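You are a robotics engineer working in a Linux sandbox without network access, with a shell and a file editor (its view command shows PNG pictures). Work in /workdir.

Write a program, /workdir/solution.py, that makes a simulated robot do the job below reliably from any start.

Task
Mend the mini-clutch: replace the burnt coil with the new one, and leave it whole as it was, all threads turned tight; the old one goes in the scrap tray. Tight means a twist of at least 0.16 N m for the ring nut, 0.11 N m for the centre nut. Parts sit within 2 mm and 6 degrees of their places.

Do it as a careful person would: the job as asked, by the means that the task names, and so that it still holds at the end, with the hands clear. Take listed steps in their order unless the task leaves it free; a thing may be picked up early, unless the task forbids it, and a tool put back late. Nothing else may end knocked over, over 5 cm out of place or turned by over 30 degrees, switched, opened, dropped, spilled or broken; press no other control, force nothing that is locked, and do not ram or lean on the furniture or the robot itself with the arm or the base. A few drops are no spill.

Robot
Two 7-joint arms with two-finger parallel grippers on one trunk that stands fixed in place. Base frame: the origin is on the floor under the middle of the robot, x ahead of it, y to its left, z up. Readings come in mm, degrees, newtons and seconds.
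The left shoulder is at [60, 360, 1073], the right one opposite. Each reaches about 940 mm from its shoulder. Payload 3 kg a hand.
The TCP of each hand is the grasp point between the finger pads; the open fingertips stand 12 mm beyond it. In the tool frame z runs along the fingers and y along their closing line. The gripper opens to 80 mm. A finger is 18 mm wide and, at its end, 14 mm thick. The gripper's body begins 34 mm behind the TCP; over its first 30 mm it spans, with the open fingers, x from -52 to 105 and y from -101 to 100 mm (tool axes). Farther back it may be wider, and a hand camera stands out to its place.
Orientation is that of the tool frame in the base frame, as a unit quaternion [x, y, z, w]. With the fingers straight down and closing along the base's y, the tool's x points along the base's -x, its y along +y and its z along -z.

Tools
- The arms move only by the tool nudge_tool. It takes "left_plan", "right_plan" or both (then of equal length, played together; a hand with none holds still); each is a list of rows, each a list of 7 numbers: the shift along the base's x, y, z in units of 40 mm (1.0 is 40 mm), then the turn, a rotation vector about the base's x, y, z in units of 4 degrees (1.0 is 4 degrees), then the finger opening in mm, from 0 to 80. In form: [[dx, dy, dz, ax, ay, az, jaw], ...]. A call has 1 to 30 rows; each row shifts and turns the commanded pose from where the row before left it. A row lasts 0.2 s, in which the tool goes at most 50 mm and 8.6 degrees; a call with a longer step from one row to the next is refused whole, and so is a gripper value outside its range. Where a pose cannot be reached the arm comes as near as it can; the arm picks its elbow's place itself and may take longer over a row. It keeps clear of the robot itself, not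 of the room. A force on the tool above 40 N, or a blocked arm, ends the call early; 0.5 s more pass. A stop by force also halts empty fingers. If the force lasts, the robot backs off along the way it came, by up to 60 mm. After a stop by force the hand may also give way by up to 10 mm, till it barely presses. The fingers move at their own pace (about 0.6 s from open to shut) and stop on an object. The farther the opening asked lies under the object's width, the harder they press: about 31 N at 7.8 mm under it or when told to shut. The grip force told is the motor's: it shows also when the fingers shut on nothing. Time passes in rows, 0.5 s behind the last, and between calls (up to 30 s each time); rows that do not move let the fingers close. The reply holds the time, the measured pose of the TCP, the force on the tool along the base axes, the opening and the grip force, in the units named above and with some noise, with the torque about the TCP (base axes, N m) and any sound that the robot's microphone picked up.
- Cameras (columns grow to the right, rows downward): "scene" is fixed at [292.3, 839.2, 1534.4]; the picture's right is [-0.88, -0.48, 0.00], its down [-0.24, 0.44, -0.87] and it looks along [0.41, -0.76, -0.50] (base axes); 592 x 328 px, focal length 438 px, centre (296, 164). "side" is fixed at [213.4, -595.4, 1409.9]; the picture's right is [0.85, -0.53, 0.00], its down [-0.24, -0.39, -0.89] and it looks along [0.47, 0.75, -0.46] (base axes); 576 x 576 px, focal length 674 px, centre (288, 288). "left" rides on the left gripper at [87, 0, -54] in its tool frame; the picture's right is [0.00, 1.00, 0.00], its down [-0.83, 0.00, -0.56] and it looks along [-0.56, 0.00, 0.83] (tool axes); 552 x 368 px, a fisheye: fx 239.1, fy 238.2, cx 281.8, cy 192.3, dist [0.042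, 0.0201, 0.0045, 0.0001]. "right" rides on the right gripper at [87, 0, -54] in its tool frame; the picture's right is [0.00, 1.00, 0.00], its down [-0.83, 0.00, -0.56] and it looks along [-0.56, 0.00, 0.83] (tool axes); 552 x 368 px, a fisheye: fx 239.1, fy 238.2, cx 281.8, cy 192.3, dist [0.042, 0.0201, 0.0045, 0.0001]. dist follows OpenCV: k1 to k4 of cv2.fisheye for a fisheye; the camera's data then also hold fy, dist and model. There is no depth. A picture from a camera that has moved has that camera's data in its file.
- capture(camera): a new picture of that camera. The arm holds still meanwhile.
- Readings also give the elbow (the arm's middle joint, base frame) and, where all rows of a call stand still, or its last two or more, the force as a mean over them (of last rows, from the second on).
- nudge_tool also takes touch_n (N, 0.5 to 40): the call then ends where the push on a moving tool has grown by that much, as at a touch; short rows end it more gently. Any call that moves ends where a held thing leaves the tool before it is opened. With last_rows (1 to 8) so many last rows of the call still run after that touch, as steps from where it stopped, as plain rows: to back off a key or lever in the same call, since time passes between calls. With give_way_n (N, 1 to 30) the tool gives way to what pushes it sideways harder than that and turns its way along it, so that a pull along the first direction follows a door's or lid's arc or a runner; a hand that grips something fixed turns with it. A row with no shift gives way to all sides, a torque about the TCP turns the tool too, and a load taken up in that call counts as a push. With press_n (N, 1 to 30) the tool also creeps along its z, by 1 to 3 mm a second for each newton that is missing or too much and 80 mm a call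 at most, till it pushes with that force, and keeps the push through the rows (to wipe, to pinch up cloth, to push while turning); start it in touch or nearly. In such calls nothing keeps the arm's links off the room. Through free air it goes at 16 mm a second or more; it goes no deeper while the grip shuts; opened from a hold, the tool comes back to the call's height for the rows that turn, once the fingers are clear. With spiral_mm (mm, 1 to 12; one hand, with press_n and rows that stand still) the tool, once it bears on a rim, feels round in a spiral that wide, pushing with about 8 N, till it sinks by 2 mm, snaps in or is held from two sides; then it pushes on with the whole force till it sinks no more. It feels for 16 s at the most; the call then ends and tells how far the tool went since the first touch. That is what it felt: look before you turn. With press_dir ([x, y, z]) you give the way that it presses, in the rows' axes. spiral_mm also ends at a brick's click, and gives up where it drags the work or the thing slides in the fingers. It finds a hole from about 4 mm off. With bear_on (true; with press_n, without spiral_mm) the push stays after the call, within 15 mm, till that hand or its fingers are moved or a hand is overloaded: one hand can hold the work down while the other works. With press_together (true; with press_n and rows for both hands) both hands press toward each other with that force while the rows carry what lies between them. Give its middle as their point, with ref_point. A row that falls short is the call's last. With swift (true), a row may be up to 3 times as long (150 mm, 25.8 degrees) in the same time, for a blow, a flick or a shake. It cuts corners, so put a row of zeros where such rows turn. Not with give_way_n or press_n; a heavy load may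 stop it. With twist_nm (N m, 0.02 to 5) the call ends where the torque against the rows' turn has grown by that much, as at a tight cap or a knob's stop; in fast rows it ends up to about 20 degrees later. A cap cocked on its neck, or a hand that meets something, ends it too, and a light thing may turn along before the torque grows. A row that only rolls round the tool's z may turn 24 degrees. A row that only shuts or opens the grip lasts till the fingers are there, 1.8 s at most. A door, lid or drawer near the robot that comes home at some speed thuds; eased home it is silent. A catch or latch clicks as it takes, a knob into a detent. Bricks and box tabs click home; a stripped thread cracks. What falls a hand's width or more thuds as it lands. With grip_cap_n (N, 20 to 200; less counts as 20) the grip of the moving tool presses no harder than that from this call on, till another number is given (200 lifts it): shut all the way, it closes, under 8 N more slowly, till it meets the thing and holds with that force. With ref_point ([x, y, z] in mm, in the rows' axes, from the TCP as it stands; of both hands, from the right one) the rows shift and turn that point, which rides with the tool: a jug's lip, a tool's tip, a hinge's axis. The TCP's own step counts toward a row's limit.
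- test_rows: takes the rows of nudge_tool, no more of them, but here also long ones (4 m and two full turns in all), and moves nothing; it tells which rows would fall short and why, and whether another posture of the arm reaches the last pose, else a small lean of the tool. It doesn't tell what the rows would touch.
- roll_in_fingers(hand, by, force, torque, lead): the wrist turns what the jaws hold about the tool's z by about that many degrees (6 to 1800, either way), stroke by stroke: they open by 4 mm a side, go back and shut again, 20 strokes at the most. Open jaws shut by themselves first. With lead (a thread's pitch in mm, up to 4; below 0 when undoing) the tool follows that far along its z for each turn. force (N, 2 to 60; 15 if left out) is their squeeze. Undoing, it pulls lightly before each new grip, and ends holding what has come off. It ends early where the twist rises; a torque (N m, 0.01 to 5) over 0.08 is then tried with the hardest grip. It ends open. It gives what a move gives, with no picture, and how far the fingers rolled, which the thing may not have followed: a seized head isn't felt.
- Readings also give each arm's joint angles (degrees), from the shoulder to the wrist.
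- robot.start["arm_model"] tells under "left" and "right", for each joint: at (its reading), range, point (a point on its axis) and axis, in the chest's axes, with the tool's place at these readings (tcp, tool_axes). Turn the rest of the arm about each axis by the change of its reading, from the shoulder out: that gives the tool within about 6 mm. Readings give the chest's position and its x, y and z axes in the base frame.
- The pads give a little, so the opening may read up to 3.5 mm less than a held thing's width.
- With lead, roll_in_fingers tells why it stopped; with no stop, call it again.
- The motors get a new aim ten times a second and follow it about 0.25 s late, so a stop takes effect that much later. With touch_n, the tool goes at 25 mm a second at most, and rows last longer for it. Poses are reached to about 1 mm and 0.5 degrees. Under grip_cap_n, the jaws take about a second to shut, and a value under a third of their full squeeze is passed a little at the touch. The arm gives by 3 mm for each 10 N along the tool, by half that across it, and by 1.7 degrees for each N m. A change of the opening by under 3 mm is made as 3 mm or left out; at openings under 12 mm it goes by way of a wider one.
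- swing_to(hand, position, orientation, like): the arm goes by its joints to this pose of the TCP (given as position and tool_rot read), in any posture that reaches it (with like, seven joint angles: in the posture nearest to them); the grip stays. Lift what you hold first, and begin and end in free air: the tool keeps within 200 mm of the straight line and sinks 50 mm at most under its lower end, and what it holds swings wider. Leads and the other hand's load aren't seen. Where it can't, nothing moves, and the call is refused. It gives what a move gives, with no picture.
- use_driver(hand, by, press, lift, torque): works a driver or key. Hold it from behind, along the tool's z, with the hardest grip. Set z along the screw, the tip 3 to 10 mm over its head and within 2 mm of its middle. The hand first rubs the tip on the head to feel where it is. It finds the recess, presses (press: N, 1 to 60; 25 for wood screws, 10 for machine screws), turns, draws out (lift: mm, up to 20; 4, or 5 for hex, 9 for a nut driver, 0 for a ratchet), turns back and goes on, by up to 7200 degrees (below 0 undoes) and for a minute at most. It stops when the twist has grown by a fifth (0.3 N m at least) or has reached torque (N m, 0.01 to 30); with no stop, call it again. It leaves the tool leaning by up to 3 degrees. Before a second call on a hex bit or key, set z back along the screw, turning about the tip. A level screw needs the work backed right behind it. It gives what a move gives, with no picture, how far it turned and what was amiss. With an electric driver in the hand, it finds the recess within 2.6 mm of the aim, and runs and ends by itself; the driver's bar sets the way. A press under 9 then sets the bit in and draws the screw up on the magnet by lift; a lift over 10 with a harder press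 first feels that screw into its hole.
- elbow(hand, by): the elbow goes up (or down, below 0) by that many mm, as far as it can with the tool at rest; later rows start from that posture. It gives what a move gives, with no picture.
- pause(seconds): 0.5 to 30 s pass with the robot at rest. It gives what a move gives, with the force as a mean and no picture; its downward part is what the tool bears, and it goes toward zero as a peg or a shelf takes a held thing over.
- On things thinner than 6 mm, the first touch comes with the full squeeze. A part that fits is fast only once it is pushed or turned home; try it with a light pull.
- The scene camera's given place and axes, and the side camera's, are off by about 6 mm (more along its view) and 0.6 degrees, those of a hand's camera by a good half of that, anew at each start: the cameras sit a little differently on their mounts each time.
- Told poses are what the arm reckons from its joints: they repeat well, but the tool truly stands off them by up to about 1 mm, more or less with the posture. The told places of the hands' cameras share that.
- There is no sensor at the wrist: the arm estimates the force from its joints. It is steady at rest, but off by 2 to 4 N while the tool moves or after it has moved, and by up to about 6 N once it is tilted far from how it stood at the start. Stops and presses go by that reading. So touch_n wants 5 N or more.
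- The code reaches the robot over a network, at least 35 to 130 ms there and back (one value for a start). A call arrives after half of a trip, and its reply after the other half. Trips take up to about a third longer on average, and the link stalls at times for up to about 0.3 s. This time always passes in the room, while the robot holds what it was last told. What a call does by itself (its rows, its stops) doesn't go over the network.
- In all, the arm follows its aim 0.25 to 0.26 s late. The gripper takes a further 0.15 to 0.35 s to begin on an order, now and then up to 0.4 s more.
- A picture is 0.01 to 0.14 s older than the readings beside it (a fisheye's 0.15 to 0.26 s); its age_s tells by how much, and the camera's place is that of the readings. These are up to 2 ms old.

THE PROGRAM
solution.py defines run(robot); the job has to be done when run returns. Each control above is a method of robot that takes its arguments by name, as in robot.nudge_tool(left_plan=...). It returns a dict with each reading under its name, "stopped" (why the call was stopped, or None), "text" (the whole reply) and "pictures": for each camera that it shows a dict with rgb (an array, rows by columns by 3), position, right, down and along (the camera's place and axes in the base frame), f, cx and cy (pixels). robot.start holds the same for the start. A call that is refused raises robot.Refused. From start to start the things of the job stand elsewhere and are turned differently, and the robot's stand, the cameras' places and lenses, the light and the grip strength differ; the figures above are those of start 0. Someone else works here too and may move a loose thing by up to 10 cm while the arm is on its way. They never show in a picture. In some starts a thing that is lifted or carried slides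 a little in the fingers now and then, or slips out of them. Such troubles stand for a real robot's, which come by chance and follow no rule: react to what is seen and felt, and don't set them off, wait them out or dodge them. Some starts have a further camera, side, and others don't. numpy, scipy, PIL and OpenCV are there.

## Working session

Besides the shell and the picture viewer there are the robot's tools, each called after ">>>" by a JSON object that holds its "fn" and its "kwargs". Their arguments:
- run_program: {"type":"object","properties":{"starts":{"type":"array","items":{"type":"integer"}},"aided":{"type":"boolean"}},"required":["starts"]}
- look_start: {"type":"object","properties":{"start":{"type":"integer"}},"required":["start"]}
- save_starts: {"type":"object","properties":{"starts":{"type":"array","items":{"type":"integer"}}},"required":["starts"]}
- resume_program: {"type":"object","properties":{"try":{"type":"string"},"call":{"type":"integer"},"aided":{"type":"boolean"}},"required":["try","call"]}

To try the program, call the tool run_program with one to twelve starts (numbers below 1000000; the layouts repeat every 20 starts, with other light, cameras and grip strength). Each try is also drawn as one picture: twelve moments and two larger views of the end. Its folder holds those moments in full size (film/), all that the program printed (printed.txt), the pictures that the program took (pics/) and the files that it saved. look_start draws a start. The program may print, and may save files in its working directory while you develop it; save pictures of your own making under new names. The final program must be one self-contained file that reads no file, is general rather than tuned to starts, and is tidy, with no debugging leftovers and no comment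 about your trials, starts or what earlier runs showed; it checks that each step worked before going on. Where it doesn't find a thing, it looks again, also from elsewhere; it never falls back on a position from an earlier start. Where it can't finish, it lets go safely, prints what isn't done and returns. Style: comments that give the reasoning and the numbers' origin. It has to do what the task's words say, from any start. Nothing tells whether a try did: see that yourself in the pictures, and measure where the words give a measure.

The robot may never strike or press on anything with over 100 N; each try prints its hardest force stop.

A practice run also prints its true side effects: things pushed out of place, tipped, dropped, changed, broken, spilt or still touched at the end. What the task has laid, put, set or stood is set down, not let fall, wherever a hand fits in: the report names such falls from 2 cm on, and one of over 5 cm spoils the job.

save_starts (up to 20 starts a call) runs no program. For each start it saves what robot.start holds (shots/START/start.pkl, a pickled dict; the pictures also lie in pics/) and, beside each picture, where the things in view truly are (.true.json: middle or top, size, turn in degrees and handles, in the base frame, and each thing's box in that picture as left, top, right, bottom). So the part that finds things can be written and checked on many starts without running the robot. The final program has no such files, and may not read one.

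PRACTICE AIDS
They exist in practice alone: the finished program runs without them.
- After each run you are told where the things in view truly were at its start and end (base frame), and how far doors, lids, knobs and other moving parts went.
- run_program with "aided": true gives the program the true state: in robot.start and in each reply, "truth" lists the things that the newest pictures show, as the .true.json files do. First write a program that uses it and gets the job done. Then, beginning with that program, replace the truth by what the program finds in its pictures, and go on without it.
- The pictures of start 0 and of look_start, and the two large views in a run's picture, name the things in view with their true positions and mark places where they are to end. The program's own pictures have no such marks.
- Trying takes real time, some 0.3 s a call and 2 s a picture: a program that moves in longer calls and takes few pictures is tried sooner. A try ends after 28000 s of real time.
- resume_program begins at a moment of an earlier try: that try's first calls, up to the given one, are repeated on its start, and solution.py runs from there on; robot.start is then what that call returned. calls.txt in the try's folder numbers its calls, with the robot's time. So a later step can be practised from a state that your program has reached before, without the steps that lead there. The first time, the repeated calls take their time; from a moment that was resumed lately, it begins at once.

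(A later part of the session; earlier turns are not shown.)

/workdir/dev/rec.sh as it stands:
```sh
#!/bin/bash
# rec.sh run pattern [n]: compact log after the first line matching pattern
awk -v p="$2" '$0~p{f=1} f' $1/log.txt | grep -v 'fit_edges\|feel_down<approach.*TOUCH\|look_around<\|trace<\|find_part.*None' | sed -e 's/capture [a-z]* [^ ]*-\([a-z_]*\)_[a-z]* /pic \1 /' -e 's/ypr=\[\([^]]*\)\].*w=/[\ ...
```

>>> {"fn": "run_program", "kwargs": {"starts": [112,113,114,115,116,117,118,119,120,121,122,123]}}

```text
start 112: the program ran to its end; ended at 1020 s after 517 calls; force stops 0; side effects: none; picture: runs/067_start112/film.png
truly, at the start (base frame, mm): new coil middle [764.0, -109.0, 852.0], turned -103.0 degrees; six-rib pulley middle [720.0, 90.0, 992.0], turned -90.0 degrees; clutch plate middle [720.0, 90.0, 1013.0], turned -90.0 degrees; dust cap middle [720.0, 90.0, 1036.0], turned -90.0 degrees; burnt coil middle [705.0, 90.0, 982.0], turned -90.0 degrees; scrap top [615.0, -140.0, 844.0], turned -90.0 degrees; scrap tray middle [615.0, -140.0, 855.0], turned -90.0 degrees
truly, at the end (base frame, mm): new coil middle [706.0, 90.0, 982.0], turned -89.0 degrees; six-rib pulley middle [720.0, 90.0, 992.0], turned -90.0 degrees; clutch plate middle [720.0, 90.0, 1013.0], turned -91.0 degrees; dust cap middle [720.0, 90.0, 1036.0], turned -90.0 degrees; burnt coil middle [619.0, -142.0, 856.0], turned -100.0 degrees; scrap top [615.0, -140.0, 844.0], turned -90.0 degrees; scrap tray middle [615.0, -140.0, 855.0], turned -90.0 degrees
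truly, parts that move: spare ring pliers grip turns from 0 (shut) to 9 (open) degrees: -0 at the start, -0 to -0 on the way, -0 at the end
The clutch is whole again with the new coil, and the burnt one is in the tray.

start 113: the program ran to its end; ended at 1058 s after 538 calls; force stops 0; side effects: none; picture: runs/067_start113/film.png
truly, at the start (base frame, mm): new coil middle [765.0, -143.0, 852.0], turned -87.0 degrees; six-rib pulley middle [720.0, 90.0, 992.0], turned -90.0 degrees; clutch plate middle [720.0, 90.0, 1013.0], turned -90.0 degrees; dust cap middle [720.0, 90.0, 1036.0], turned -90.0 degrees; burnt coil middle [705.0, 90.0, 982.0], turned -90.0 degrees; scrap top [615.0, -140.0, 844.0], turned -90.0 degrees
truly, at the end (base frame, mm): new coil middle [705.0, 90.0, 982.0], turned -89.0 degrees; six-rib pulley middle [720.0, 90.0, 992.0], turned -90.0 degrees; clutch plate middle [720.0, 90.0, 1013.0], turned -91.0 degrees; dust cap middle [720.0, 90.0, 1036.0], turned -90.0 degrees; burnt coil middle [620.0, -142.0, 856.0], turned -101.0 degrees; scrap top [615.0, -140.0, 844.0], turned -90.0 degrees; scrap tray middle [615.0, -140.0, 855.0], turned -90.0 degrees
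truly, parts that move: spare ring pliers grip turns from 0 (shut) to 9 (open) degrees: -0 at the start, -0 to -0 on the way, -0 at the end
the new coil is not where it was; trying again
the new coil had to be lifted into the open; trying again
The clutch is whole again with the new coil, and the burnt one is in the tray.

start 114: the program ran to its end; ended at 1025 s after 525 calls; force stops 0; side effects: none; picture: runs/067_start114/film.png
truly, at the start (base frame, mm): new coil middle [768.0, -94.0, 852.0], turned -70.0 degrees; six-rib pulley middle [720.0, 90.0, 992.0], turned -90.0 degrees; clutch plate middle [720.0, 90.0, 1013.0], turned -90.0 degrees; dust cap middle [720.0, 90.0, 1036.0], turned -90.0 degrees; burnt coil middle [705.0, 90.0, 982.0], turned -90.0 degrees; scrap top [615.0, -140.0, 844.0], turned -90.0 degrees; scrap tray middle [615.0, -140.0, 855.0], turned -90.0 degrees
truly, at the end (base frame, mm): new coil middle [706.0, 90.0, 982.0], turned -90.0 degrees; six-rib pulley middle [720.0, 90.0, 992.0], turned -91.0 degrees; clutch plate middle [720.0, 90.0, 1013.0], turned -90.0 degrees; dust cap middle [720.0, 90.0, 1036.0], turned -90.0 degrees; burnt coil middle [620.0, -142.0, 856.0], turned -100.0 degrees; scrap top [615.0, -140.0, 844.0], turned -90.0 degrees; scrap tray middle [615.0, -140.0, 855.0], turned -90.0 degrees
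truly, parts that move: spare ring pliers grip turns from 0 (shut) to 9 (open) degrees: -0 at the start, -0 to -0 on the way, -0 at the end
The clutch is whole again with the new coil, and the burnt one is in the tray.

start 115: the program ran to its end; ended at 1139 s after 561 calls; force stops 0; side effects: none; picture: runs/067_start115/film.png
truly, at the start (base frame, mm): new coil middle [784.0, -188.0, 852.0], turned -112.0 degrees; six-rib pulley middle [720.0, 40.0, 992.0], turned -90.0 degrees; clutch plate middle [720.0, 40.0, 1013.0], turned -90.0 degrees; dust cap middle [720.0, 40.0, 1036.0], turned -90.0 degrees; burnt coil middle [705.0, 40.0, 982.0], turned -90.0 degrees; scrap top [615.0, -190.0, 844.0], turned -90.0 degrees
truly, at the end (base frame, mm): new coil middle [706.0, 40.0, 982.0], turned -89.0 degrees; six-rib pulley middle [720.0, 40.0, 992.0], turned -90.0 degrees; clutch plate middle [720.0, 40.0, 1013.0], turned -90.0 degrees; dust cap middle [720.0, 40.0, 1036.0], turned -90.0 degrees; burnt coil middle [620.0, -192.0, 856.0], turned -100.0 degrees; scrap top [615.0, -190.0, 844.0], turned -90.0 degrees; scrap tray middle [615.0, -190.0, 855.0], turned -90.0 degrees
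truly, parts that move: spare ring pliers grip turns from 0 (shut) to 9 (open) degrees: -0 at the start, -0 to -0 on the way, -0 at the end
the clutch plate slipped out of the fingers; trying again
the clutch plate is not where it was; trying again
The clutch is whole again with the new coil, and the burnt one is in the tray.

start 116: the program ran to its end; ended at 1074 s after 527 calls; force stops 0; side effects: none; picture: runs/067_start116/film.png
truly, at the start (base frame, mm): new coil middle [772.0, -149.0, 852.0], turned -113.0 degrees; six-rib pulley middle [720.0, 90.0, 992.0], turned -90.0 degrees; clutch plate middle [720.0, 90.0, 1013.0], turned -90.0 degrees; dust cap middle [720.0, 90.0, 1036.0], turned -90.0 degrees; burnt coil middle [705.0, 90.0, 982.0], turned -90.0 degrees; scrap top [615.0, -140.0, 844.0], turned -90.0 degrees; scrap tray middle [615.0, -140.0, 855.0], turned -90.0 degrees
truly, at the end (base frame, mm): new coil middle [706.0, 90.0, 982.0], turned -90.0 degrees; six-rib pulley middle [720.0, 90.0, 992.0], turned -90.0 degrees; clutch plate middle [720.0, 90.0, 1013.0], turned -90.0 degrees; dust cap middle [720.0, 90.0, 1036.0], turned -90.0 degrees; burnt coil middle [620.0, -142.0, 856.0], turned -100.0 degrees; scrap top [615.0, -140.0, 844.0], turned -90.0 degrees; scrap tray middle [615.0, -140.0, 855.0], turned -90.0 degrees
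truly, parts that move: spare ring pliers grip turns from 0 (shut) to 9 (open) degrees: -0 at the start, -0 to -0 on the way, -0 at the end
The clutch is whole again with the new coil, and the burnt one is in the tray.

start 117: the program ran to its end; ended at 1146 s after 551 calls; force stops 0; side effects: none; picture: runs/067_start117/film.png
truly, at the start (base frame, mm): new coil middle [766.0, -151.0, 852.0], turned -91.0 degrees; six-rib pulley middle [720.0, 90.0, 992.0], turned -90.0 degrees; clutch plate middle [720.0, 90.0, 1013.0], turned -90.0 degrees; dust cap middle [720.0, 90.0, 1036.0], turned -90.0 degrees; burnt coil middle [705.0, 90.0, 982.0], turned -90.0 degrees; scrap top [615.0, -140.0, 844.0], turned -90.0 degrees
truly, at the end (base frame, mm): new coil middle [706.0, 90.0, 982.0], turned -89.0 degrees; six-rib pulley middle [720.0, 90.0, 992.0], turned -90.0 degrees; clutch plate middle [720.0, 90.0, 1013.0], turned -92.0 degrees; dust cap middle [720.0, 90.0, 1036.0], turned -90.0 degrees; burnt coil middle [620.0, -140.0, 856.0], turned -100.0 degrees; scrap top [615.0, -140.0, 844.0], turned -90.0 degrees; scrap tray middle [615.0, -140.0, 855.0], turned -90.0 degrees
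truly, parts that move: spare ring pliers grip turns from 0 (shut) to 9 (open) degrees: -0 at the start, -0 to -0 on the way, -0 at the end
the pulley slipped out of the fingers; trying again
the clutch plate is not where it was; trying again
The clutch is whole again with the new coil, and the burnt one is in the tray.

start 118: the program ran to its end; ended at 1018 s after 529 calls; force stops 0; side effects: none; picture: runs/067_start118/film.png
truly, at the start (base frame, mm): new coil middle [783.0, 33.0, 852.0], turned -84.0 degrees; six-rib pulley middle [720.0, 190.0, 992.0], turned -90.0 degrees; clutch plate middle [720.0, 190.0, 1013.0], turned -90.0 degrees; dust cap middle [720.0, 190.0, 1036.0], turned -90.0 degrees; burnt coil middle [705.0, 190.0, 982.0], turned -90.0 degrees; scrap top [615.0, -40.0, 844.0], turned -90.0 degrees; scrap tray middle [615.0, -40.0, 855.0], turned -90.0 degrees
truly, at the end (base frame, mm): new coil middle [706.0, 190.0, 982.0], turned -89.0 degrees; six-rib pulley middle [720.0, 190.0, 992.0], turned -90.0 degrees; clutch plate middle [720.0, 190.0, 1013.0], turned -90.0 degrees; dust cap middle [720.0, 190.0, 1036.0], turned -90.0 degrees; burnt coil middle [617.0, -41.0, 856.0], turned -100.0 degrees; scrap top [615.0, -40.0, 844.0], turned -90.0 degrees; scrap tray middle [615.0, -40.0, 855.0], turned -90.0 degrees
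truly, parts that move: spare ring pliers grip turns from 0 (shut) to 9 (open) degrees: -0 at the start, -0 to -0 on the way, -0 at the end
The clutch is whole again with the new coil, and the burnt one is in the tray.

start 119: the program ran to its end; ended at 1199 s after 600 calls; force stops 0; side effects: none; picture: runs/067_start119/film.png
truly, at the start (base frame, mm): new coil middle [759.0, -140.0, 852.0], turned -83.0 degrees; six-rib pulley middle [720.0, 90.0, 992.0], turned -90.0 degrees; clutch plate middle [720.0, 90.0, 1013.0], turned -90.0 degrees; dust cap middle [720.0, 90.0, 1036.0], turned -90.0 degrees; burnt coil middle [705.0, 90.0, 982.0], turned -90.0 degrees; scrap top [615.0, -140.0, 844.0], turned -90.0 degrees
truly, at the end (base frame, mm): new coil middle [706.0, 90.0, 982.0], turned -89.0 degrees; six-rib pulley middle [720.0, 90.0, 992.0], turned -90.0 degrees; clutch plate middle [720.0, 90.0, 1013.0], turned -90.0 degrees; dust cap middle [720.0, 90.0, 1036.0], turned -17.0 degrees; burnt coil middle [619.0, -141.0, 856.0], turned -100.0 degrees; scrap top [615.0, -140.0, 844.0], turned -90.0 degrees; scrap tray middle [615.0, -140.0, 855.0], turned -90.0 degrees
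truly, parts that move: spare ring pliers grip turns from 0 (shut) to 9 (open) degrees: -0 at the start, -0 to -0 on the way, -0 at the end
the dust cap slipped out of the fingers; trying again
the dust cap had tumbled; trying again
the dust cap had tumbled; trying again
The clutch is whole again with the new coil, and the burnt one is in the tray.

start 120: the program ran to its end; ended at 1023 s after 526 calls; force stops 0; side effects: none; picture: runs/067_start120/film.png
truly, at the start (base frame, mm): new coil middle [782.0, -76.0, 852.0], turned -108.0 degrees; six-rib pulley middle [720.0, 140.0, 992.0], turned -90.0 degrees; clutch plate middle [720.0, 140.0, 1013.0], turned -90.0 degrees; dust cap middle [720.0, 140.0, 1036.0], turned -90.0 degrees; burnt coil middle [705.0, 140.0, 982.0], turned -90.0 degrees; scrap top [615.0, -90.0, 844.0], turned -90.0 degrees; scrap tray middle [615.0, -90.0, 855.0], turned -90.0 degrees
truly, at the end (base frame, mm): new coil middle [705.0, 140.0, 982.0], turned -90.0 degrees; six-rib pulley middle [720.0, 140.0, 992.0], turned -90.0 degrees; clutch plate middle [720.0, 140.0, 1013.0], turned -89.0 degrees; dust cap middle [720.0, 140.0, 1036.0], turned -91.0 degrees; burnt coil middle [618.0, -89.0, 856.0], turned -100.0 degrees; scrap top [615.0, -90.0, 844.0], turned -90.0 degrees; scrap tray middle [615.0, -90.0, 855.0], turned -90.0 degrees
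truly, parts that move: spare ring pliers grip turns from 0 (shut) to 9 (open) degrees: -0 at the start, -0 to -0 on the way, -0 at the end
The clutch is whole again with the new coil, and the burnt one is in the tray.

start 121: the program ran to its end; ended at 1051 s after 542 calls; force stops 0; side effects: none; picture: runs/067_start121/film.png
truly, at the start (base frame, mm): new coil middle [791.0, -103.0, 852.0], turned -96.0 degrees; six-rib pulley middle [720.0, 90.0, 992.0], turned -90.0 degrees; clutch plate middle [720.0, 90.0, 1013.0], turned -90.0 degrees; dust cap middle [720.0, 90.0, 1036.0], turned -90.0 degrees; burnt coil middle [705.0, 90.0, 982.0], turned -90.0 degrees; scrap top [615.0, -140.0, 844.0], turned -90.0 degrees; leaflet middle [929.0, 194.0, 973.0], turned -81.0 degrees
truly, at the end (base frame, mm): new coil middle [706.0, 90.0, 982.0], turned -90.0 degrees; six-rib pulley middle [720.0, 90.0, 992.0], turned -91.0 degrees; clutch plate middle [720.0, 90.0, 1013.0], turned -91.0 degrees; dust cap middle [720.0, 90.0, 1036.0], turned -91.0 degrees; burnt coil middle [620.0, -142.0, 856.0], turned -99.0 degrees; scrap top [615.0, -140.0, 844.0], turned -90.0 degrees; scrap tray middle [615.0, -140.0, 855.0], turned -90.0 degrees
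truly, parts that move: spare ring pliers grip turns from 0 (shut) to 9 (open) degrees: -0 at the start, -0 to -0 on the way, -0 at the end
the pulley slipped out of the fingers; trying again
The clutch is whole again with the new coil, and the burnt one is in the tray.

start 122: the program ran to its end; ended at 1101 s after 537 calls; force stops 0; side effects: none; picture: runs/067_start122/film.png
truly, at the start (base frame, mm): new coil middle [783.0, -143.0, 852.0], turned -87.0 degrees; six-rib pulley middle [720.0, 90.0, 992.0], turned -90.0 degrees; clutch plate middle [720.0, 90.0, 1013.0], turned -90.0 degrees; dust cap middle [720.0, 90.0, 1036.0], turned -90.0 degrees; burnt coil middle [705.0, 90.0, 982.0], turned -90.0 degrees; scrap top [615.0, -140.0, 844.0], turned -90.0 degrees; scrap tray middle [615.0, -140.0, 855.0], turned -90.0 degrees
truly, at the end (base frame, mm): new coil middle [705.0, 90.0, 982.0], turned -90.0 degrees; six-rib pulley middle [720.0, 90.0, 992.0], turned -90.0 degrees; clutch plate middle [720.0, 90.0, 1013.0], turned -92.0 degrees; dust cap middle [720.0, 90.0, 1036.0], turned -90.0 degrees; burnt coil middle [619.0, -141.0, 856.0], turned -100.0 degrees; scrap top [615.0, -140.0, 844.0], turned -90.0 degrees; scrap tray middle [615.0, -140.0, 855.0], turned -90.0 degrees
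truly, parts that move: spare ring pliers grip turns from 0 (shut) to 9 (open) degrees: -0 at the start, -0 to -0 on the way, -0 at the end
the clutch plate slipped out of the fingers; trying again
The clutch is whole again with the new coil, and the burnt one is in the tray.

start 123: the program ran to its end; ended at 1020 s after 523 calls; force stops 0; side effects: none; picture: runs/067_start123/film.png
truly, at the start (base frame, mm): new coil middle [767.0, -63.0, 852.0], turned -81.0 degrees; six-rib pulley middle [720.0, 90.0, 992.0], turned -90.0 degrees; clutch plate middle [720.0, 90.0, 1013.0], turned -90.0 degrees; dust cap middle [720.0, 90.0, 1036.0], turned -90.0 degrees; burnt coil middle [705.0, 90.0, 982.0], turned -90.0 degrees; scrap top [615.0, -140.0, 844.0], turned -90.0 degrees; scrap tray middle [615.0, -140.0, 855.0], turned -90.0 degrees
truly, at the end (base frame, mm): new coil middle [706.0, 90.0, 982.0], turned -90.0 degrees; six-rib pulley middle [720.0, 90.0, 992.0], turned -90.0 degrees; clutch plate middle [720.0, 90.0, 1013.0], turned -91.0 degrees; dust cap middle [720.0, 90.0, 1036.0], turned -90.0 degrees; burnt coil middle [619.0, -142.0, 856.0], turned -101.0 degrees; scrap top [615.0, -140.0, 844.0], turned -90.0 degrees; scrap tray middle [615.0, -140.0, 855.0], turned -90.0 degrees
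truly, parts that move: spare ring pliers grip turns from 0 (shut) to 9 (open) degrees: -0 at the start, -0 to -0 on the way, -0 at the end
The clutch is whole again with the new coil, and the burnt one is in the tray.
```

```bash
cd /workdir && cat dev/tight.py && python3 dev/tight.py runs/067_* | cut -c1-220
```

```text
import re,sys,glob
for run in sys.argv[1:]:
    cur=[]
    for l in open(run+'/log.txt'):
        if ' tighten<' in l:
            m=re.search(r'T=(\S+) w=(\S+) g=(\S+)',l); cur.append(tuple(map(float,m.groups())))
        if '>> tighten' in l:
            idle=float(l.split()[-1])
            print(run[-7:],' '.join(l.split()[2:5]),'idle %.2f'%idle,'g',cur[0][2],' '.join('%d'%round(100*(t-idle)) for t,w,g in cur), '| w',' '.join('%.1f'%w for t,w,g in cur[-5:])); cur=[]
tart112 ring nut True idle -0.21 g 44.6 -10 -6 0 9 26 19 54 57 | w 40.7 40.7 40.7 40.3 40.7
tart112 centre nut True idle -0.16 g 24.6 -3 4 -2 12 8 24 21 | w 12.3 12.3 12.3 12.9 13.7
tart113 ring nut True idle 0.05 g 32.5 1 4 0 -5 16 30 24 57 42 | w 40.6 40.6 40.3 40.9 40.9
tart113 centre nut True idle 0.12 g 32.8 -5 -18 -17 -5 6 25 10 | w 12.1 12.1 12.1 12.4 13.3
tart114 ring nut True idle 0.16 g 32.1 -3 -9 -17 -8 16 27 34 45 37 | w 40.9 40.9 40.7 40.9 40.9
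tart114 centre nut True idle 0.13 g 32.8 5 16 -11 3 24 40 18 | w 12.2 12.2 12.2 12.3 13.3
tart115 ring nut True idle -0.02 g 40.9 -2 -1 3 7 18 29 32 62 | w 40.8 40.8 40.8 40.3 40.8
tart115 centre nut True idle -0.02 g 25.2 -4 -3 -10 -9 11 9 | w 12.2 12.2 12.2 12.2 13.2
tart116 ring nut True idle -0.07 g 28.6 -8 -17 0 4 14 16 29 33 22 17 | w 40.7 40.5 40.9 40.9 40.5
tart116 centre nut True idle -0.07 g 29.0 4 -9 -7 -3 18 18 9 | w 12.2 12.2 12.2 12.6 13.4
tart117 ring nut True idle 0.04 g 34.9 -1 -10 1 6 32 21 35 67 | w 40.6 40.6 40.6 40.4 40.8
tart117 centre nut True idle 0.00 g 25.9 -1 -7 1 4 1 21 3 | w 12.2 12.2 12.3 12.8 13.5
tart118 ring nut True idle -0.03 g 34.7 -9 -16 -4 2 23 35 38 51 | w 40.8 40.8 40.8 40.4 40.8
tart118 centre nut True idle -0.14 g 26.8 1 -1 -6 3 10 12 21 | w 12.2 12.2 12.4 12.8 13.6
tart119 ring nut True idle 0.13 g 39.8 1 -5 2 7 31 36 38 50 | w 40.6 40.6 40.6 40.3 40.6
tart119 centre nut True idle 0.20 g 29.0 -23 -9 -18 -15 -7 11 8 | w 12.2 12.2 12.2 12.6 13.4
tart120 ring nut True idle -0.05 g 31.5 12 2 -6 17 24 21 48 53 | w 40.8 40.8 40.8 40.5 40.8
tart120 centre nut True idle -0.01 g 32.3 10 -5 2 0 20 22 6 | w 12.1 12.1 12.2 12.5 13.4
tart121 ring nut True idle 0.09 g 29.3 2 -9 2 15 20 27 37 44 | w 40.8 40.8 40.8 40.5 41.0
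tart121 centre nut True idle 0.11 g 28.4 -12 -14 6 -6 16 24 16 | w 12.2 12.2 12.2 12.6 13.4
tart122 ring nut True idle -0.05 g 39.4 -6 2 5 -1 24 56 30 33 | w 40.7 40.7 40.7 40.3 40.7
tart122 centre nut True idle 0.05 g 27.4 -1 -14 -18 11 11 -8 9 | w 12.1 12.1 12.3 13.0 13.6
tart123 ring nut True idle -0.01 g 32.8 5 -2 1 4 12 26 31 37 34 | w 40.6 40.6 40.3 40.9 40.9
tart123 centre nut True idle -0.08 g 33.6 2 11 -12 9 18 23 20 | w 12.0 12.0 12.3 12.6 13.4
```

View /workdir/runs/067_start119/film.png

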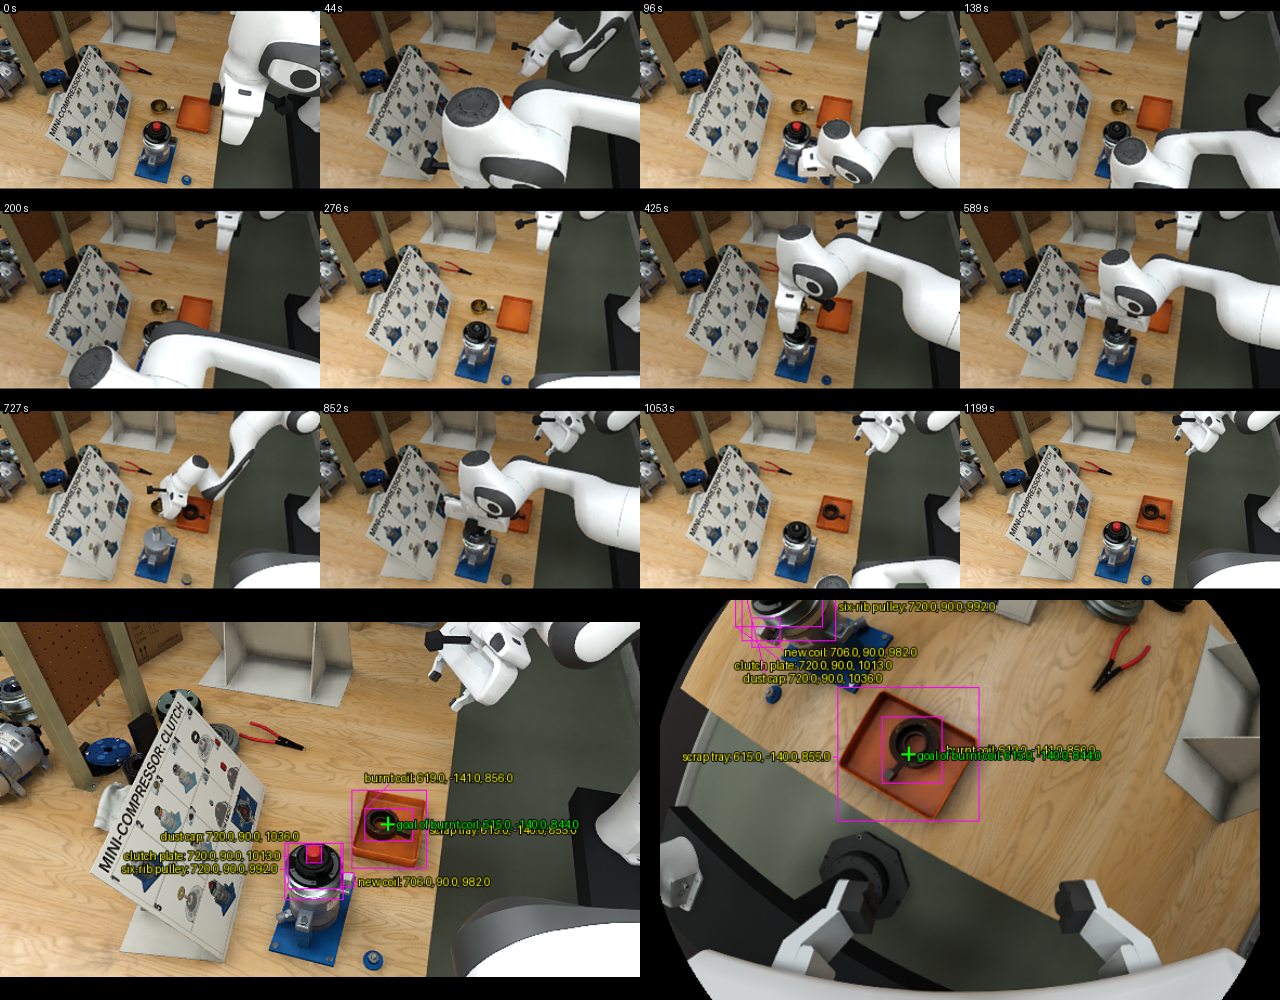

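>>> {"fn": "run_program", "kwargs": {"starts": [124,125,126,127,128,129,130,131,132,133,134,135]}}

```text
start 124: the program ran to its end; ended at 1151 s after 594 calls; force stops 0; side effects: none; picture: runs/068_start124/film.png
truly, at the start (base frame, mm): new coil middle [770.0, -92.0, 852.0], turned -101.0 degrees; six-rib pulley middle [720.0, 90.0, 992.0], turned -90.0 degrees; clutch plate middle [720.0, 90.0, 1013.0], turned -90.0 degrees; dust cap middle [720.0, 90.0, 1036.0], turned -90.0 degrees; burnt coil middle [705.0, 90.0, 982.0], turned -90.0 degrees; scrap top [615.0, -140.0, 844.0], turned -90.0 degrees
truly, at the end (base frame, mm): new coil middle [706.0, 90.0, 982.0], turned -90.0 degrees; six-rib pulley middle [720.0, 90.0, 992.0], turned -90.0 degrees; clutch plate middle [720.0, 90.0, 1013.0], turned -90.0 degrees; dust cap middle [720.0, 90.0, 1036.0], turned -91.0 degrees; burnt coil middle [605.0, -121.0, 856.0], turned -92.0 degrees; scrap top [613.0, -141.0, 844.0], turned -90.0 degrees; scrap tray middle [613.0, -141.0, 855.0], turned -90.0 degrees
truly, parts that move: spare ring pliers grip turns from 0 (shut) to 9 (open) degrees: -0 at the start, -0 to -0 on the way, -0 at the end
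the burnt coil does not go down; trying again
the burnt coil does not go down; trying again
the burnt coil does not go down; trying again
the new coil slipped out of the fingers; trying again
the new coil had to be lifted into the open; trying again
The clutch is whole again with the new coil, and the burnt one is in the tray.

start 125: the program ran to its end; ended at 1047 s after 522 calls; force stops 0; side effects: none; picture: runs/068_start125/film.png
truly, at the start (base frame, mm): new coil middle [773.0, -73.0, 852.0], turned -88.0 degrees; six-rib pulley middle [720.0, 90.0, 992.0], turned -90.0 degrees; clutch plate middle [720.0, 90.0, 1013.0], turned -90.0 degrees; dust cap middle [720.0, 90.0, 1036.0], turned -90.0 degrees; burnt coil middle [705.0, 90.0, 982.0], turned -90.0 degrees; scrap top [615.0, -140.0, 844.0], turned -90.0 degrees; scrap tray middle [615.0, -140.0, 855.0], turned -90.0 degrees
truly, at the end (base frame, mm): new coil middle [706.0, 90.0, 982.0], turned -91.0 degrees; six-rib pulley middle [720.0, 90.0, 992.0], turned -90.0 degrees; clutch plate middle [720.0, 90.0, 1013.0], turned -91.0 degrees; dust cap middle [720.0, 90.0, 1036.0], turned -90.0 degrees; burnt coil middle [619.0, -141.0, 856.0], turned -101.0 degrees; scrap top [615.0, -140.0, 844.0], turned -90.0 degrees; scrap tray middle [615.0, -140.0, 855.0], turned -90.0 degrees
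truly, parts that move: spare ring pliers grip turns from 0 (shut) to 9 (open) degrees: -0 at the start, -0 to -0 on the way, -0 at the end
The clutch is whole again with the new coil, and the burnt one is in the tray.

start 126: the program ran to its end; ended at 1010 s after 520 calls; force stops 0; side effects: none; picture: runs/068_start126/film.png
truly, at the start (base frame, mm): new coil middle [758.0, -65.0, 852.0], turned -91.0 degrees; six-rib pulley middle [720.0, 90.0, 992.0], turned -90.0 degrees; clutch plate middle [720.0, 90.0, 1013.0], turned -90.0 degrees; dust cap middle [720.0, 90.0, 1036.0], turned -90.0 degrees; burnt coil middle [705.0, 90.0, 982.0], turned -90.0 degrees; scrap top [615.0, -140.0, 844.0], turned -90.0 degrees; scrap tray middle [615.0, -140.0, 855.0], turned -90.0 degrees
truly, at the end (base frame, mm): new coil middle [706.0, 90.0, 982.0], turned -91.0 degrees; six-rib pulley middle [720.0, 90.0, 992.0], turned -90.0 degrees; clutch plate middle [720.0, 90.0, 1013.0], turned -90.0 degrees; dust cap middle [720.0, 90.0, 1036.0], turned -90.0 degrees; burnt coil middle [619.0, -142.0, 856.0], turned -101.0 degrees; scrap top [615.0, -140.0, 844.0], turned -90.0 degrees; scrap tray middle [615.0, -140.0, 855.0], turned -90.0 degrees
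truly, parts that move: spare ring pliers grip turns from 0 (shut) to 9 (open) degrees: -0 at the start, -0 to -0 on the way, -0 at the end
The clutch is whole again with the new coil, and the burnt one is in the tray.

start 127: the program ran to its end; ended at 1077 s after 541 calls; force stops 0; side effects: none; picture: runs/068_start127/film.png
truly, at the start (base frame, mm): new coil middle [768.0, -64.0, 852.0], turned -116.0 degrees; six-rib pulley middle [720.0, 140.0, 992.0], turned -90.0 degrees; clutch plate middle [720.0, 140.0, 1013.0], turned -90.0 degrees; dust cap middle [720.0, 140.0, 1036.0], turned -90.0 degrees; burnt coil middle [705.0, 140.0, 982.0], turned -90.0 degrees; scrap top [615.0, -90.0, 844.0], turned -90.0 degrees; scrap tray middle [615.0, -90.0, 855.0], turned -90.0 degrees
truly, at the end (base frame, mm): new coil middle [706.0, 140.0, 982.0], turned -89.0 degrees; six-rib pulley middle [720.0, 140.0, 992.0], turned -90.0 degrees; clutch plate middle [720.0, 140.0, 1013.0], turned -90.0 degrees; dust cap middle [720.0, 140.0, 1036.0], turned -90.0 degrees; burnt coil middle [620.0, -90.0, 856.0], turned -100.0 degrees; scrap top [615.0, -90.0, 844.0], turned -90.0 degrees; scrap tray middle [615.0, -90.0, 855.0], turned -90.0 degrees
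truly, parts that move: spare ring pliers grip turns from 0 (shut) to 9 (open) degrees: -0 at the start, -0 to -0 on the way, -0 at the end
the new coil is not where it was; trying again
the hand has no room at the new coil; trying again
the hand has no room at the new coil; trying again
The clutch is whole again with the new coil, and the burnt one is in the tray.

start 128: the program ran to its end; ended at 1014 s after 515 calls; force stops 0; side effects: none; picture: runs/068_start128/film.png
truly, at the start (base frame, mm): new coil middle [776.0, -25.0, 852.0], turned -91.0 degrees; six-rib pulley middle [720.0, 190.0, 992.0], turned -90.0 degrees; clutch plate middle [720.0, 190.0, 1013.0], turned -90.0 degrees; dust cap middle [720.0, 190.0, 1036.0], turned -90.0 degrees; burnt coil middle [705.0, 190.0, 982.0], turned -90.0 degrees; scrap top [615.0, -40.0, 844.0], turned -90.0 degrees
truly, at the end (base frame, mm): new coil middle [706.0, 190.0, 982.0], turned -89.0 degrees; six-rib pulley middle [720.0, 190.0, 992.0], turned -90.0 degrees; clutch plate middle [720.0, 190.0, 1013.0], turned -91.0 degrees; dust cap middle [720.0, 190.0, 1036.0], turned -90.0 degrees; burnt coil middle [618.0, -40.0, 856.0], turned -100.0 degrees; scrap top [615.0, -40.0, 844.0], turned -90.0 degrees; scrap tray middle [615.0, -40.0, 855.0], turned -90.0 degrees
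truly, parts that move: spare ring pliers grip turns from 0 (shut) to 9 (open) degrees: -0 at the start, -0 to -0 on the way, -0 at the end
The clutch is whole again with the new coil, and the burnt one is in the tray.

start 129: the program ran to its end; ended at 1060 s after 539 calls; force stops 0; side effects: none; picture: runs/068_start129/film.png
truly, at the start (base frame, mm): new coil middle [765.0, -120.0, 852.0], turned -81.0 degrees; six-rib pulley middle [720.0, 90.0, 992.0], turned -90.0 degrees; clutch plate middle [720.0, 90.0, 1013.0], turned -90.0 degrees; dust cap middle [720.0, 90.0, 1036.0], turned -90.0 degrees; burnt coil middle [705.0, 90.0, 982.0], turned -90.0 degrees; scrap top [615.0, -140.0, 844.0], turned -90.0 degrees; scrap tray middle [615.0, -140.0, 855.0], turned -90.0 degrees
truly, at the end (base frame, mm): new coil middle [706.0, 90.0, 982.0], turned -91.0 degrees; six-rib pulley middle [720.0, 90.0, 992.0], turned -90.0 degrees; clutch plate middle [720.0, 90.0, 1013.0], turned -90.0 degrees; dust cap middle [720.0, 90.0, 1036.0], turned -90.0 degrees; burnt coil middle [619.0, -140.0, 856.0], turned -100.0 degrees; scrap top [615.0, -140.0, 844.0], turned -90.0 degrees; scrap tray middle [615.0, -140.0, 855.0], turned -90.0 degrees
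truly, parts that move: spare ring pliers grip turns from 0 (shut) to 9 (open) degrees: -0 at the start, -0 to -0 on the way, -0 at the end
The clutch is whole again with the new coil, and the burnt one is in the tray.

start 130: the program ran to its end; ended at 1051 s after 533 calls; force stops 1, the hardest at 40 N; side effects: none; picture: runs/068_start130/film.png
truly, at the start (base frame, mm): new coil middle [766.0, -84.0, 852.0], turned -96.0 degrees; six-rib pulley middle [720.0, 90.0, 992.0], turned -90.0 degrees; clutch plate middle [720.0, 90.0, 1013.0], turned -90.0 degrees; dust cap middle [720.0, 90.0, 1036.0], turned -90.0 degrees; burnt coil middle [705.0, 90.0, 982.0], turned -90.0 degrees; scrap top [615.0, -140.0, 844.0], turned -90.0 degrees
truly, at the end (base frame, mm): new coil middle [706.0, 90.0, 982.0], turned -89.0 degrees; six-rib pulley middle [720.0, 90.0, 992.0], turned -90.0 degrees; clutch plate middle [720.0, 90.0, 1013.0], turned -91.0 degrees; dust cap middle [720.0, 90.0, 1036.0], turned -90.0 degrees; burnt coil middle [619.0, -141.0, 856.0], turned -100.0 degrees; scrap top [615.0, -140.0, 844.0], turned -90.0 degrees; scrap tray middle [615.0, -140.0, 855.0], turned -90.0 degrees
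truly, parts that move: spare ring pliers grip turns from 0 (shut) to 9 (open) degrees: -0 at the start, -0 to -0 on the way, -0 at the end
the centre nut is not where it was; trying again
The clutch is whole again with the new coil, and the burnt one is in the tray.

start 131: the program ran to its end; ended at 1038 s after 518 calls; force stops 0; side effects: none; picture: runs/068_start131/film.png
truly, at the start (base frame, mm): new coil middle [778.0, -170.0, 852.0], turned -81.0 degrees; six-rib pulley middle [720.0, 40.0, 992.0], turned -90.0 degrees; clutch plate middle [720.0, 40.0, 1013.0], turned -90.0 degrees; dust cap middle [720.0, 40.0, 1036.0], turned -90.0 degrees; burnt coil middle [705.0, 40.0, 982.0], turned -90.0 degrees; scrap top [615.0, -190.0, 844.0], turned -90.0 degrees
truly, at the end (base frame, mm): new coil middle [706.0, 40.0, 982.0], turned -91.0 degrees; six-rib pulley middle [720.0, 40.0, 992.0], turned -90.0 degrees; clutch plate middle [720.0, 40.0, 1013.0], turned -88.0 degrees; dust cap middle [720.0, 40.0, 1036.0], turned -90.0 degrees; burnt coil middle [619.0, -191.0, 856.0], turned -100.0 degrees; scrap top [615.0, -190.0, 844.0], turned -90.0 degrees; scrap tray middle [615.0, -190.0, 855.0], turned -90.0 degrees
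truly, parts that move: spare ring pliers grip turns from 0 (shut) to 9 (open) degrees: -0 at the start, -0 to -0 on the way, -0 at the end
The clutch is whole again with the new coil, and the burnt one is in the tray.

start 132: the program ran to its end; ended at 1033 s after 514 calls; force stops 0; side effects: none; picture: runs/068_start132/film.png
truly, at the start (base frame, mm): new coil middle [764.0, -109.0, 852.0], turned -103.0 degrees; six-rib pulley middle [720.0, 90.0, 992.0], turned -90.0 degrees; clutch plate middle [720.0, 90.0, 1013.0], turned -90.0 degrees; dust cap middle [720.0, 90.0, 1036.0], turned -90.0 degrees; burnt coil middle [705.0, 90.0, 982.0], turned -90.0 degrees; scrap top [615.0, -140.0, 844.0], turned -90.0 degrees; scrap tray middle [615.0, -140.0, 855.0], turned -90.0 degrees
truly, at the end (base frame, mm): new coil middle [705.0, 90.0, 982.0], turned -91.0 degrees; six-rib pulley middle [720.0, 90.0, 992.0], turned -90.0 degrees; clutch plate middle [720.0, 90.0, 1013.0], turned -90.0 degrees; dust cap middle [720.0, 90.0, 1036.0], turned -91.0 degrees; burnt coil middle [619.0, -141.0, 856.0], turned -100.0 degrees; scrap top [615.0, -140.0, 844.0], turned -90.0 degrees; scrap tray middle [615.0, -140.0, 855.0], turned -90.0 degrees
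truly, parts that move: spare ring pliers grip turns from 0 (shut) to 9 (open) degrees: -0 at the start, -0 to -0 on the way, -0 at the end
The clutch is whole again with the new coil, and the burnt one is in the tray.

start 133: the program ran to its end; ended at 1245 s after 615 calls; force stops 0; side effects: none; picture: runs/068_start133/film.png
truly, at the start (base frame, mm): new coil middle [765.0, -143.0, 852.0], turned -87.0 degrees; six-rib pulley middle [720.0, 90.0, 992.0], turned -90.0 degrees; clutch plate middle [720.0, 90.0, 1013.0], turned -90.0 degrees; dust cap middle [720.0, 90.0, 1036.0], turned -90.0 degrees; burnt coil middle [705.0, 90.0, 982.0], turned -90.0 degrees; scrap top [615.0, -140.0, 844.0], turned -90.0 degrees
truly, at the end (base frame, mm): new coil middle [706.0, 90.0, 982.0], turned -89.0 degrees; six-rib pulley middle [720.0, 90.0, 992.0], turned -90.0 degrees; clutch plate middle [720.0, 90.0, 1013.0], turned -89.0 degrees; dust cap middle [720.0, 90.0, 1036.0], turned -77.0 degrees; burnt coil middle [619.0, -141.0, 856.0], turned -99.0 degrees; scrap top [615.0, -140.0, 844.0], turned -90.0 degrees; scrap tray middle [615.0, -140.0, 855.0], turned -90.0 degrees
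truly, parts that move: spare ring pliers grip turns from 0 (shut) to 9 (open) degrees: -0 at the start, -0 to -0 on the way, -0 at the end
the dust cap slipped out of the fingers; trying again
the dust cap had tumbled; trying again
the dust cap had tumbled; trying again
The clutch is whole again with the new coil, and the burnt one is in the tray.

start 134: the program ran to its end; ended at 1044 s after 524 calls; force stops 0; side effects: none; picture: runs/068_start134/film.png
truly, at the start (base frame, mm): new coil middle [768.0, -94.0, 852.0], turned -70.0 degrees; six-rib pulley middle [720.0, 90.0, 992.0], turned -90.0 degrees; clutch plate middle [720.0, 90.0, 1013.0], turned -90.0 degrees; dust cap middle [720.0, 90.0, 1036.0], turned -90.0 degrees; burnt coil middle [705.0, 90.0, 982.0], turned -90.0 degrees; scrap top [615.0, -140.0, 844.0], turned -90.0 degrees; scrap tray middle [615.0, -140.0, 855.0], turned -90.0 degrees
truly, at the end (base frame, mm): new coil middle [705.0, 90.0, 982.0], turned -90.0 degrees; six-rib pulley middle [720.0, 90.0, 992.0], turned -90.0 degrees; clutch plate middle [720.0, 90.0, 1013.0], turned -89.0 degrees; dust cap middle [720.0, 90.0, 1036.0], turned -90.0 degrees; burnt coil middle [619.0, -141.0, 856.0], turned -98.0 degrees; scrap top [615.0, -140.0, 844.0], turned -90.0 degrees; scrap tray middle [615.0, -140.0, 855.0], turned -90.0 degrees
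truly, parts that move: spare ring pliers grip turns from 0 (shut) to 9 (open) degrees: -0 at the start, -0 to -0 on the way, -0 at the end
The clutch is whole again with the new coil, and the burnt one is in the tray.

start 135: the program ran to its end; ended at 1017 s after 512 calls; force stops 0; side effects: none; picture: runs/068_start135/film.png
truly, at the start (base frame, mm): new coil middle [784.0, -188.0, 852.0], turned -112.0 degrees; six-rib pulley middle [720.0, 40.0, 992.0], turned -90.0 degrees; clutch plate middle [720.0, 40.0, 1013.0], turned -90.0 degrees; dust cap middle [720.0, 40.0, 1036.0], turned -90.0 degrees; burnt coil middle [705.0, 40.0, 982.0], turned -90.0 degrees; scrap top [615.0, -190.0, 844.0], turned -90.0 degrees; scrap tray middle [615.0, -190.0, 855.0], turned -90.0 degrees
truly, at the end (base frame, mm): new coil middle [706.0, 40.0, 982.0], turned -89.0 degrees; six-rib pulley middle [720.0, 40.0, 992.0], turned -90.0 degrees; clutch plate middle [720.0, 40.0, 1013.0], turned -90.0 degrees; dust cap middle [720.0, 40.0, 1036.0], turned -90.0 degrees; burnt coil middle [619.0, -190.0, 856.0], turned -100.0 degrees; scrap top [615.0, -190.0, 844.0], turned -90.0 degrees; scrap tray middle [615.0, -190.0, 855.0], turned -90.0 degrees
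truly, parts that move: spare ring pliers grip turns from 0 (shut) to 9 (open) degrees: -0 at the start, -0 to -0 on the way, -0 at the end
The clutch is whole again with the new coil, and the burnt one is in the tray.
```

```bash
cd /workdir; dev/rec.sh runs/068_start124 'CARRY burnt' 90 | grep -v "settle<" | cut -c1-160 | head -64; grep "passed its limit" runs/068_start130/log.txt | cut -c1-260
```

```text
 >> CARRY burnt coil
256 arrive<pick_from_shaft burntcoil r jaw=54 p=[714.3, 85.9, 1101.9] [-149.8 31.9 0.2] w=54.0 
260 feel_down<grasp burntcoil r jaw=80 {'touch_n': 7} p=[713.5, 87.4, 990.6] [-149.7 31.9 0.2] w=80.0 
261 shut<clasp burntcoil r jaw=0 {'grip_cap_n': 200} p=[714.2, 86.8, 990.5] [-149.8 31.9 0.2] w=72.8 
 >> grasp burnt coil ahead -6.16 w 72.8
262 pick_from_shaft<burntcoil r jaw=0 p=[714.3, 86.6, 1073.4] [-149.8 31.8 0.2] w=72.8 
263 scrap<burntcoil r jaw=0 p=[574.5, 22.2, 1023.6] [170.2 32. -0.2] w=72.8 
264 arrive<set_down burntcoil r jaw=0 p=[626.9, -146.1, 910.8] [-160.2 32. -0.2] w=72.5 
269 feel_down<lower burntcoil r jaw=0 {'touch_n': 9} p=[627.0, -145.6, 871.4] [-160.3 32.3 -0.4] w=72.5 TOUCH 
270 feel_down<lower burntcoil r jaw=0 {'touch_n': 9} p=[627.0, -145.9, 871.5] [-160.3 32.2 -0.2] w=72.5 TOUCH 
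271 lower<set_down burntcoil r jaw=0 p=[626.6, -145.8, 876.5] [-159.8 32. 0.6] w=72.5 
273 pic look_around []
 >> find_tray [ 618.19 -139.83]
## the burnt coil does not go down; trying again
274 arrive<set_down burntcoil r jaw=0 p=[608.4, -160.3, 910.1] [-159.6 31.3 0.7] w=72.5 
280 feel_down<lower burntcoil r jaw=0 {'touch_n': 9} p=[609.1, -160.5, 881.8] [-159.8 31.5 0.4] w=72.2 TOUCH 
281 feel_down<lower burntcoil r jaw=0 {'touch_n': 9} p=[609.6, -161.2, 881.3] [-159.8 31.9 0.1] w=72.2 TOUCH 
282 feel_down<lower burntcoil r jaw=0 {'touch_n': 9} p=[609.1, -160.7, 881.2] [-159.8 31.9 0.1] w=72.2 TOUCH 
283 lower<set_down burntcoil r jaw=0 p=[609.1, -160.9, 886.3] [-159.8 31.9 0.1] w=72.2 
285 pic look_around []
 >> find_tray [ 615.67 -139.8 ]
## the burnt coil does not go down; trying again
286 arrive<set_down burntcoil r jaw=0 p=[591.2, -139.3, 909.8] [-159.8 31.8 0.1] w=72.2 
292 feel_down<lower burntcoil r jaw=0 {'touch_n': 9} p=[591.2, -138.5, 883.1] [-159.8 31.8 0.1] w=72.2 TOUCH 
293 feel_down<lower burntcoil r jaw=0 {'touch_n': 9} p=[591.6, -138.7, 882.9] [-160. 32. -0.2] w=72.2 TOUCH 
294 lower<set_down burntcoil r jaw=0 p=[591.3, -139.0, 887.8] [-160. 32. -0.2] w=72.2 
296 pic look_around []
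 >> find_tray [ 614.81 -140.23]
## the burnt coil does not go down; trying again
297 arrive<set_down burntcoil r jaw=0 p=[612.0, -123.5, 910.4] [-160. 32. -0.2] w=72.2 
303 feel_down<lower burntcoil r jaw=0 {'touch_n': 9} p=[613.1, -124.3, 870.9] [-160. 32. -0.2] w=72.2 TOUCH 
304 feel_down<lower burntcoil r jaw=0 {'touch_n': 9} p=[612.8, -123.9, 871.0] [-160. 32. -0.2] w=72.2 TOUCH 
 >> lower burnt coil above 6.2
305 release<set_down burntcoil r jaw=80 p=[613.0, -123.9, 871.1] [-160. 32. -0.2] w=80.0 
306 set_down<scrap burntcoil r jaw=80 p=[612.4, -123.9, 910.3] [-159.7 32.1 0.4] w=80.0 
308 pic look_around []
 >> find_tray [ 611.75 -141.03]
 >> CARRY new coil
309 approach<pick_from_table newcoil r jaw=80 p=[777.8, -97.7, 1101.9] [-155. 31.8 0.4] w=80.0 
310 feel_down<approach newcoil r jaw=80 {'touch_n': 8} p=[777.8, -97.5, 955.5] [-155. 31.8 0.4] w=80.0 
311 feel_down<approach newcoil r jaw=80 {'touch_n': 8} p=[777.7, -97.0, 902.0] [-155. 31.8 0.4] w=80.0 
 >> approach new coil yaw 205
312 look_closely<pick_from_table newcoil r jaw=80 p=[778.0, -97.7, 907.1] [-155. 31.8 0.4] w=80.0 
313 pic look_closely []
 >> find_part new coil [784.45 -95.45]
 >> plug_heading 168.59999999999997
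314 look_closely<pick_from_table newcoil r jaw=80 p=[778.8, -99.0, 907.1] [-155. 31.8 0.4] w=80.0 
315 pic look_closely []
 >> find_part new coil [784.45 -95. ]
 >> plug_heading 168.59999999999997
321 feel_down<grasp newcoil r jaw=80 {'touch_n': 7} p=[778.7, -97.5, 861.9] [-155. 31.8 0.4] w=80.0 
322 shut<clasp newcoil r jaw=0 {'grip_cap_n': 200} p=[778.4, -97.5, 860.6] [-154.9 31.8 0.6] w=72.5 
 >> grasp new coil ahead -6.54 w 72.5
323 pick_from_table<newcoil r jaw=0 p=[778.4, -97.7, 910.9] [-154.8 32.1 0.5] w=0.0 stopped in row 4 (right hand): the held thing left the tool
## the new coil slipped out of the fingers; trying again
326 pic look_around []
 >> find_part new coil [784.25 -93.9 ]
328 pic look_around []
 >> find_part new coil [784.05 -93.6 ]
 >> plug_heading 168.39999999999995
 >> search new coil [784.05 -93.6 ]
329 approach<trace newcoil r jaw=80 p=[778.7, -96.4, 1102.7] [-150.2 31.9 -0.2] w=80.0 
330 feel_down<approach newcoil r jaw=80 {'touch_n': 8} p=[778.7, -96.5, 952.6] [-150.2 31.9 -0.2] w=80.0 
250 t=498.6 press<top_of burntcoil r n=14 d=[0. 0. 0.] jaw=54 {'press_n': 8} p=[716.6, 88.3, 1009.3] ypr=[-150.3   32.5   -0.1] F=[0.9, 1.6, -0.9] T=0.01 w=53.8 g=0.1 stopped in row 4 (right hand): the force on the tool passed its limit at 40 N (the readings a
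```

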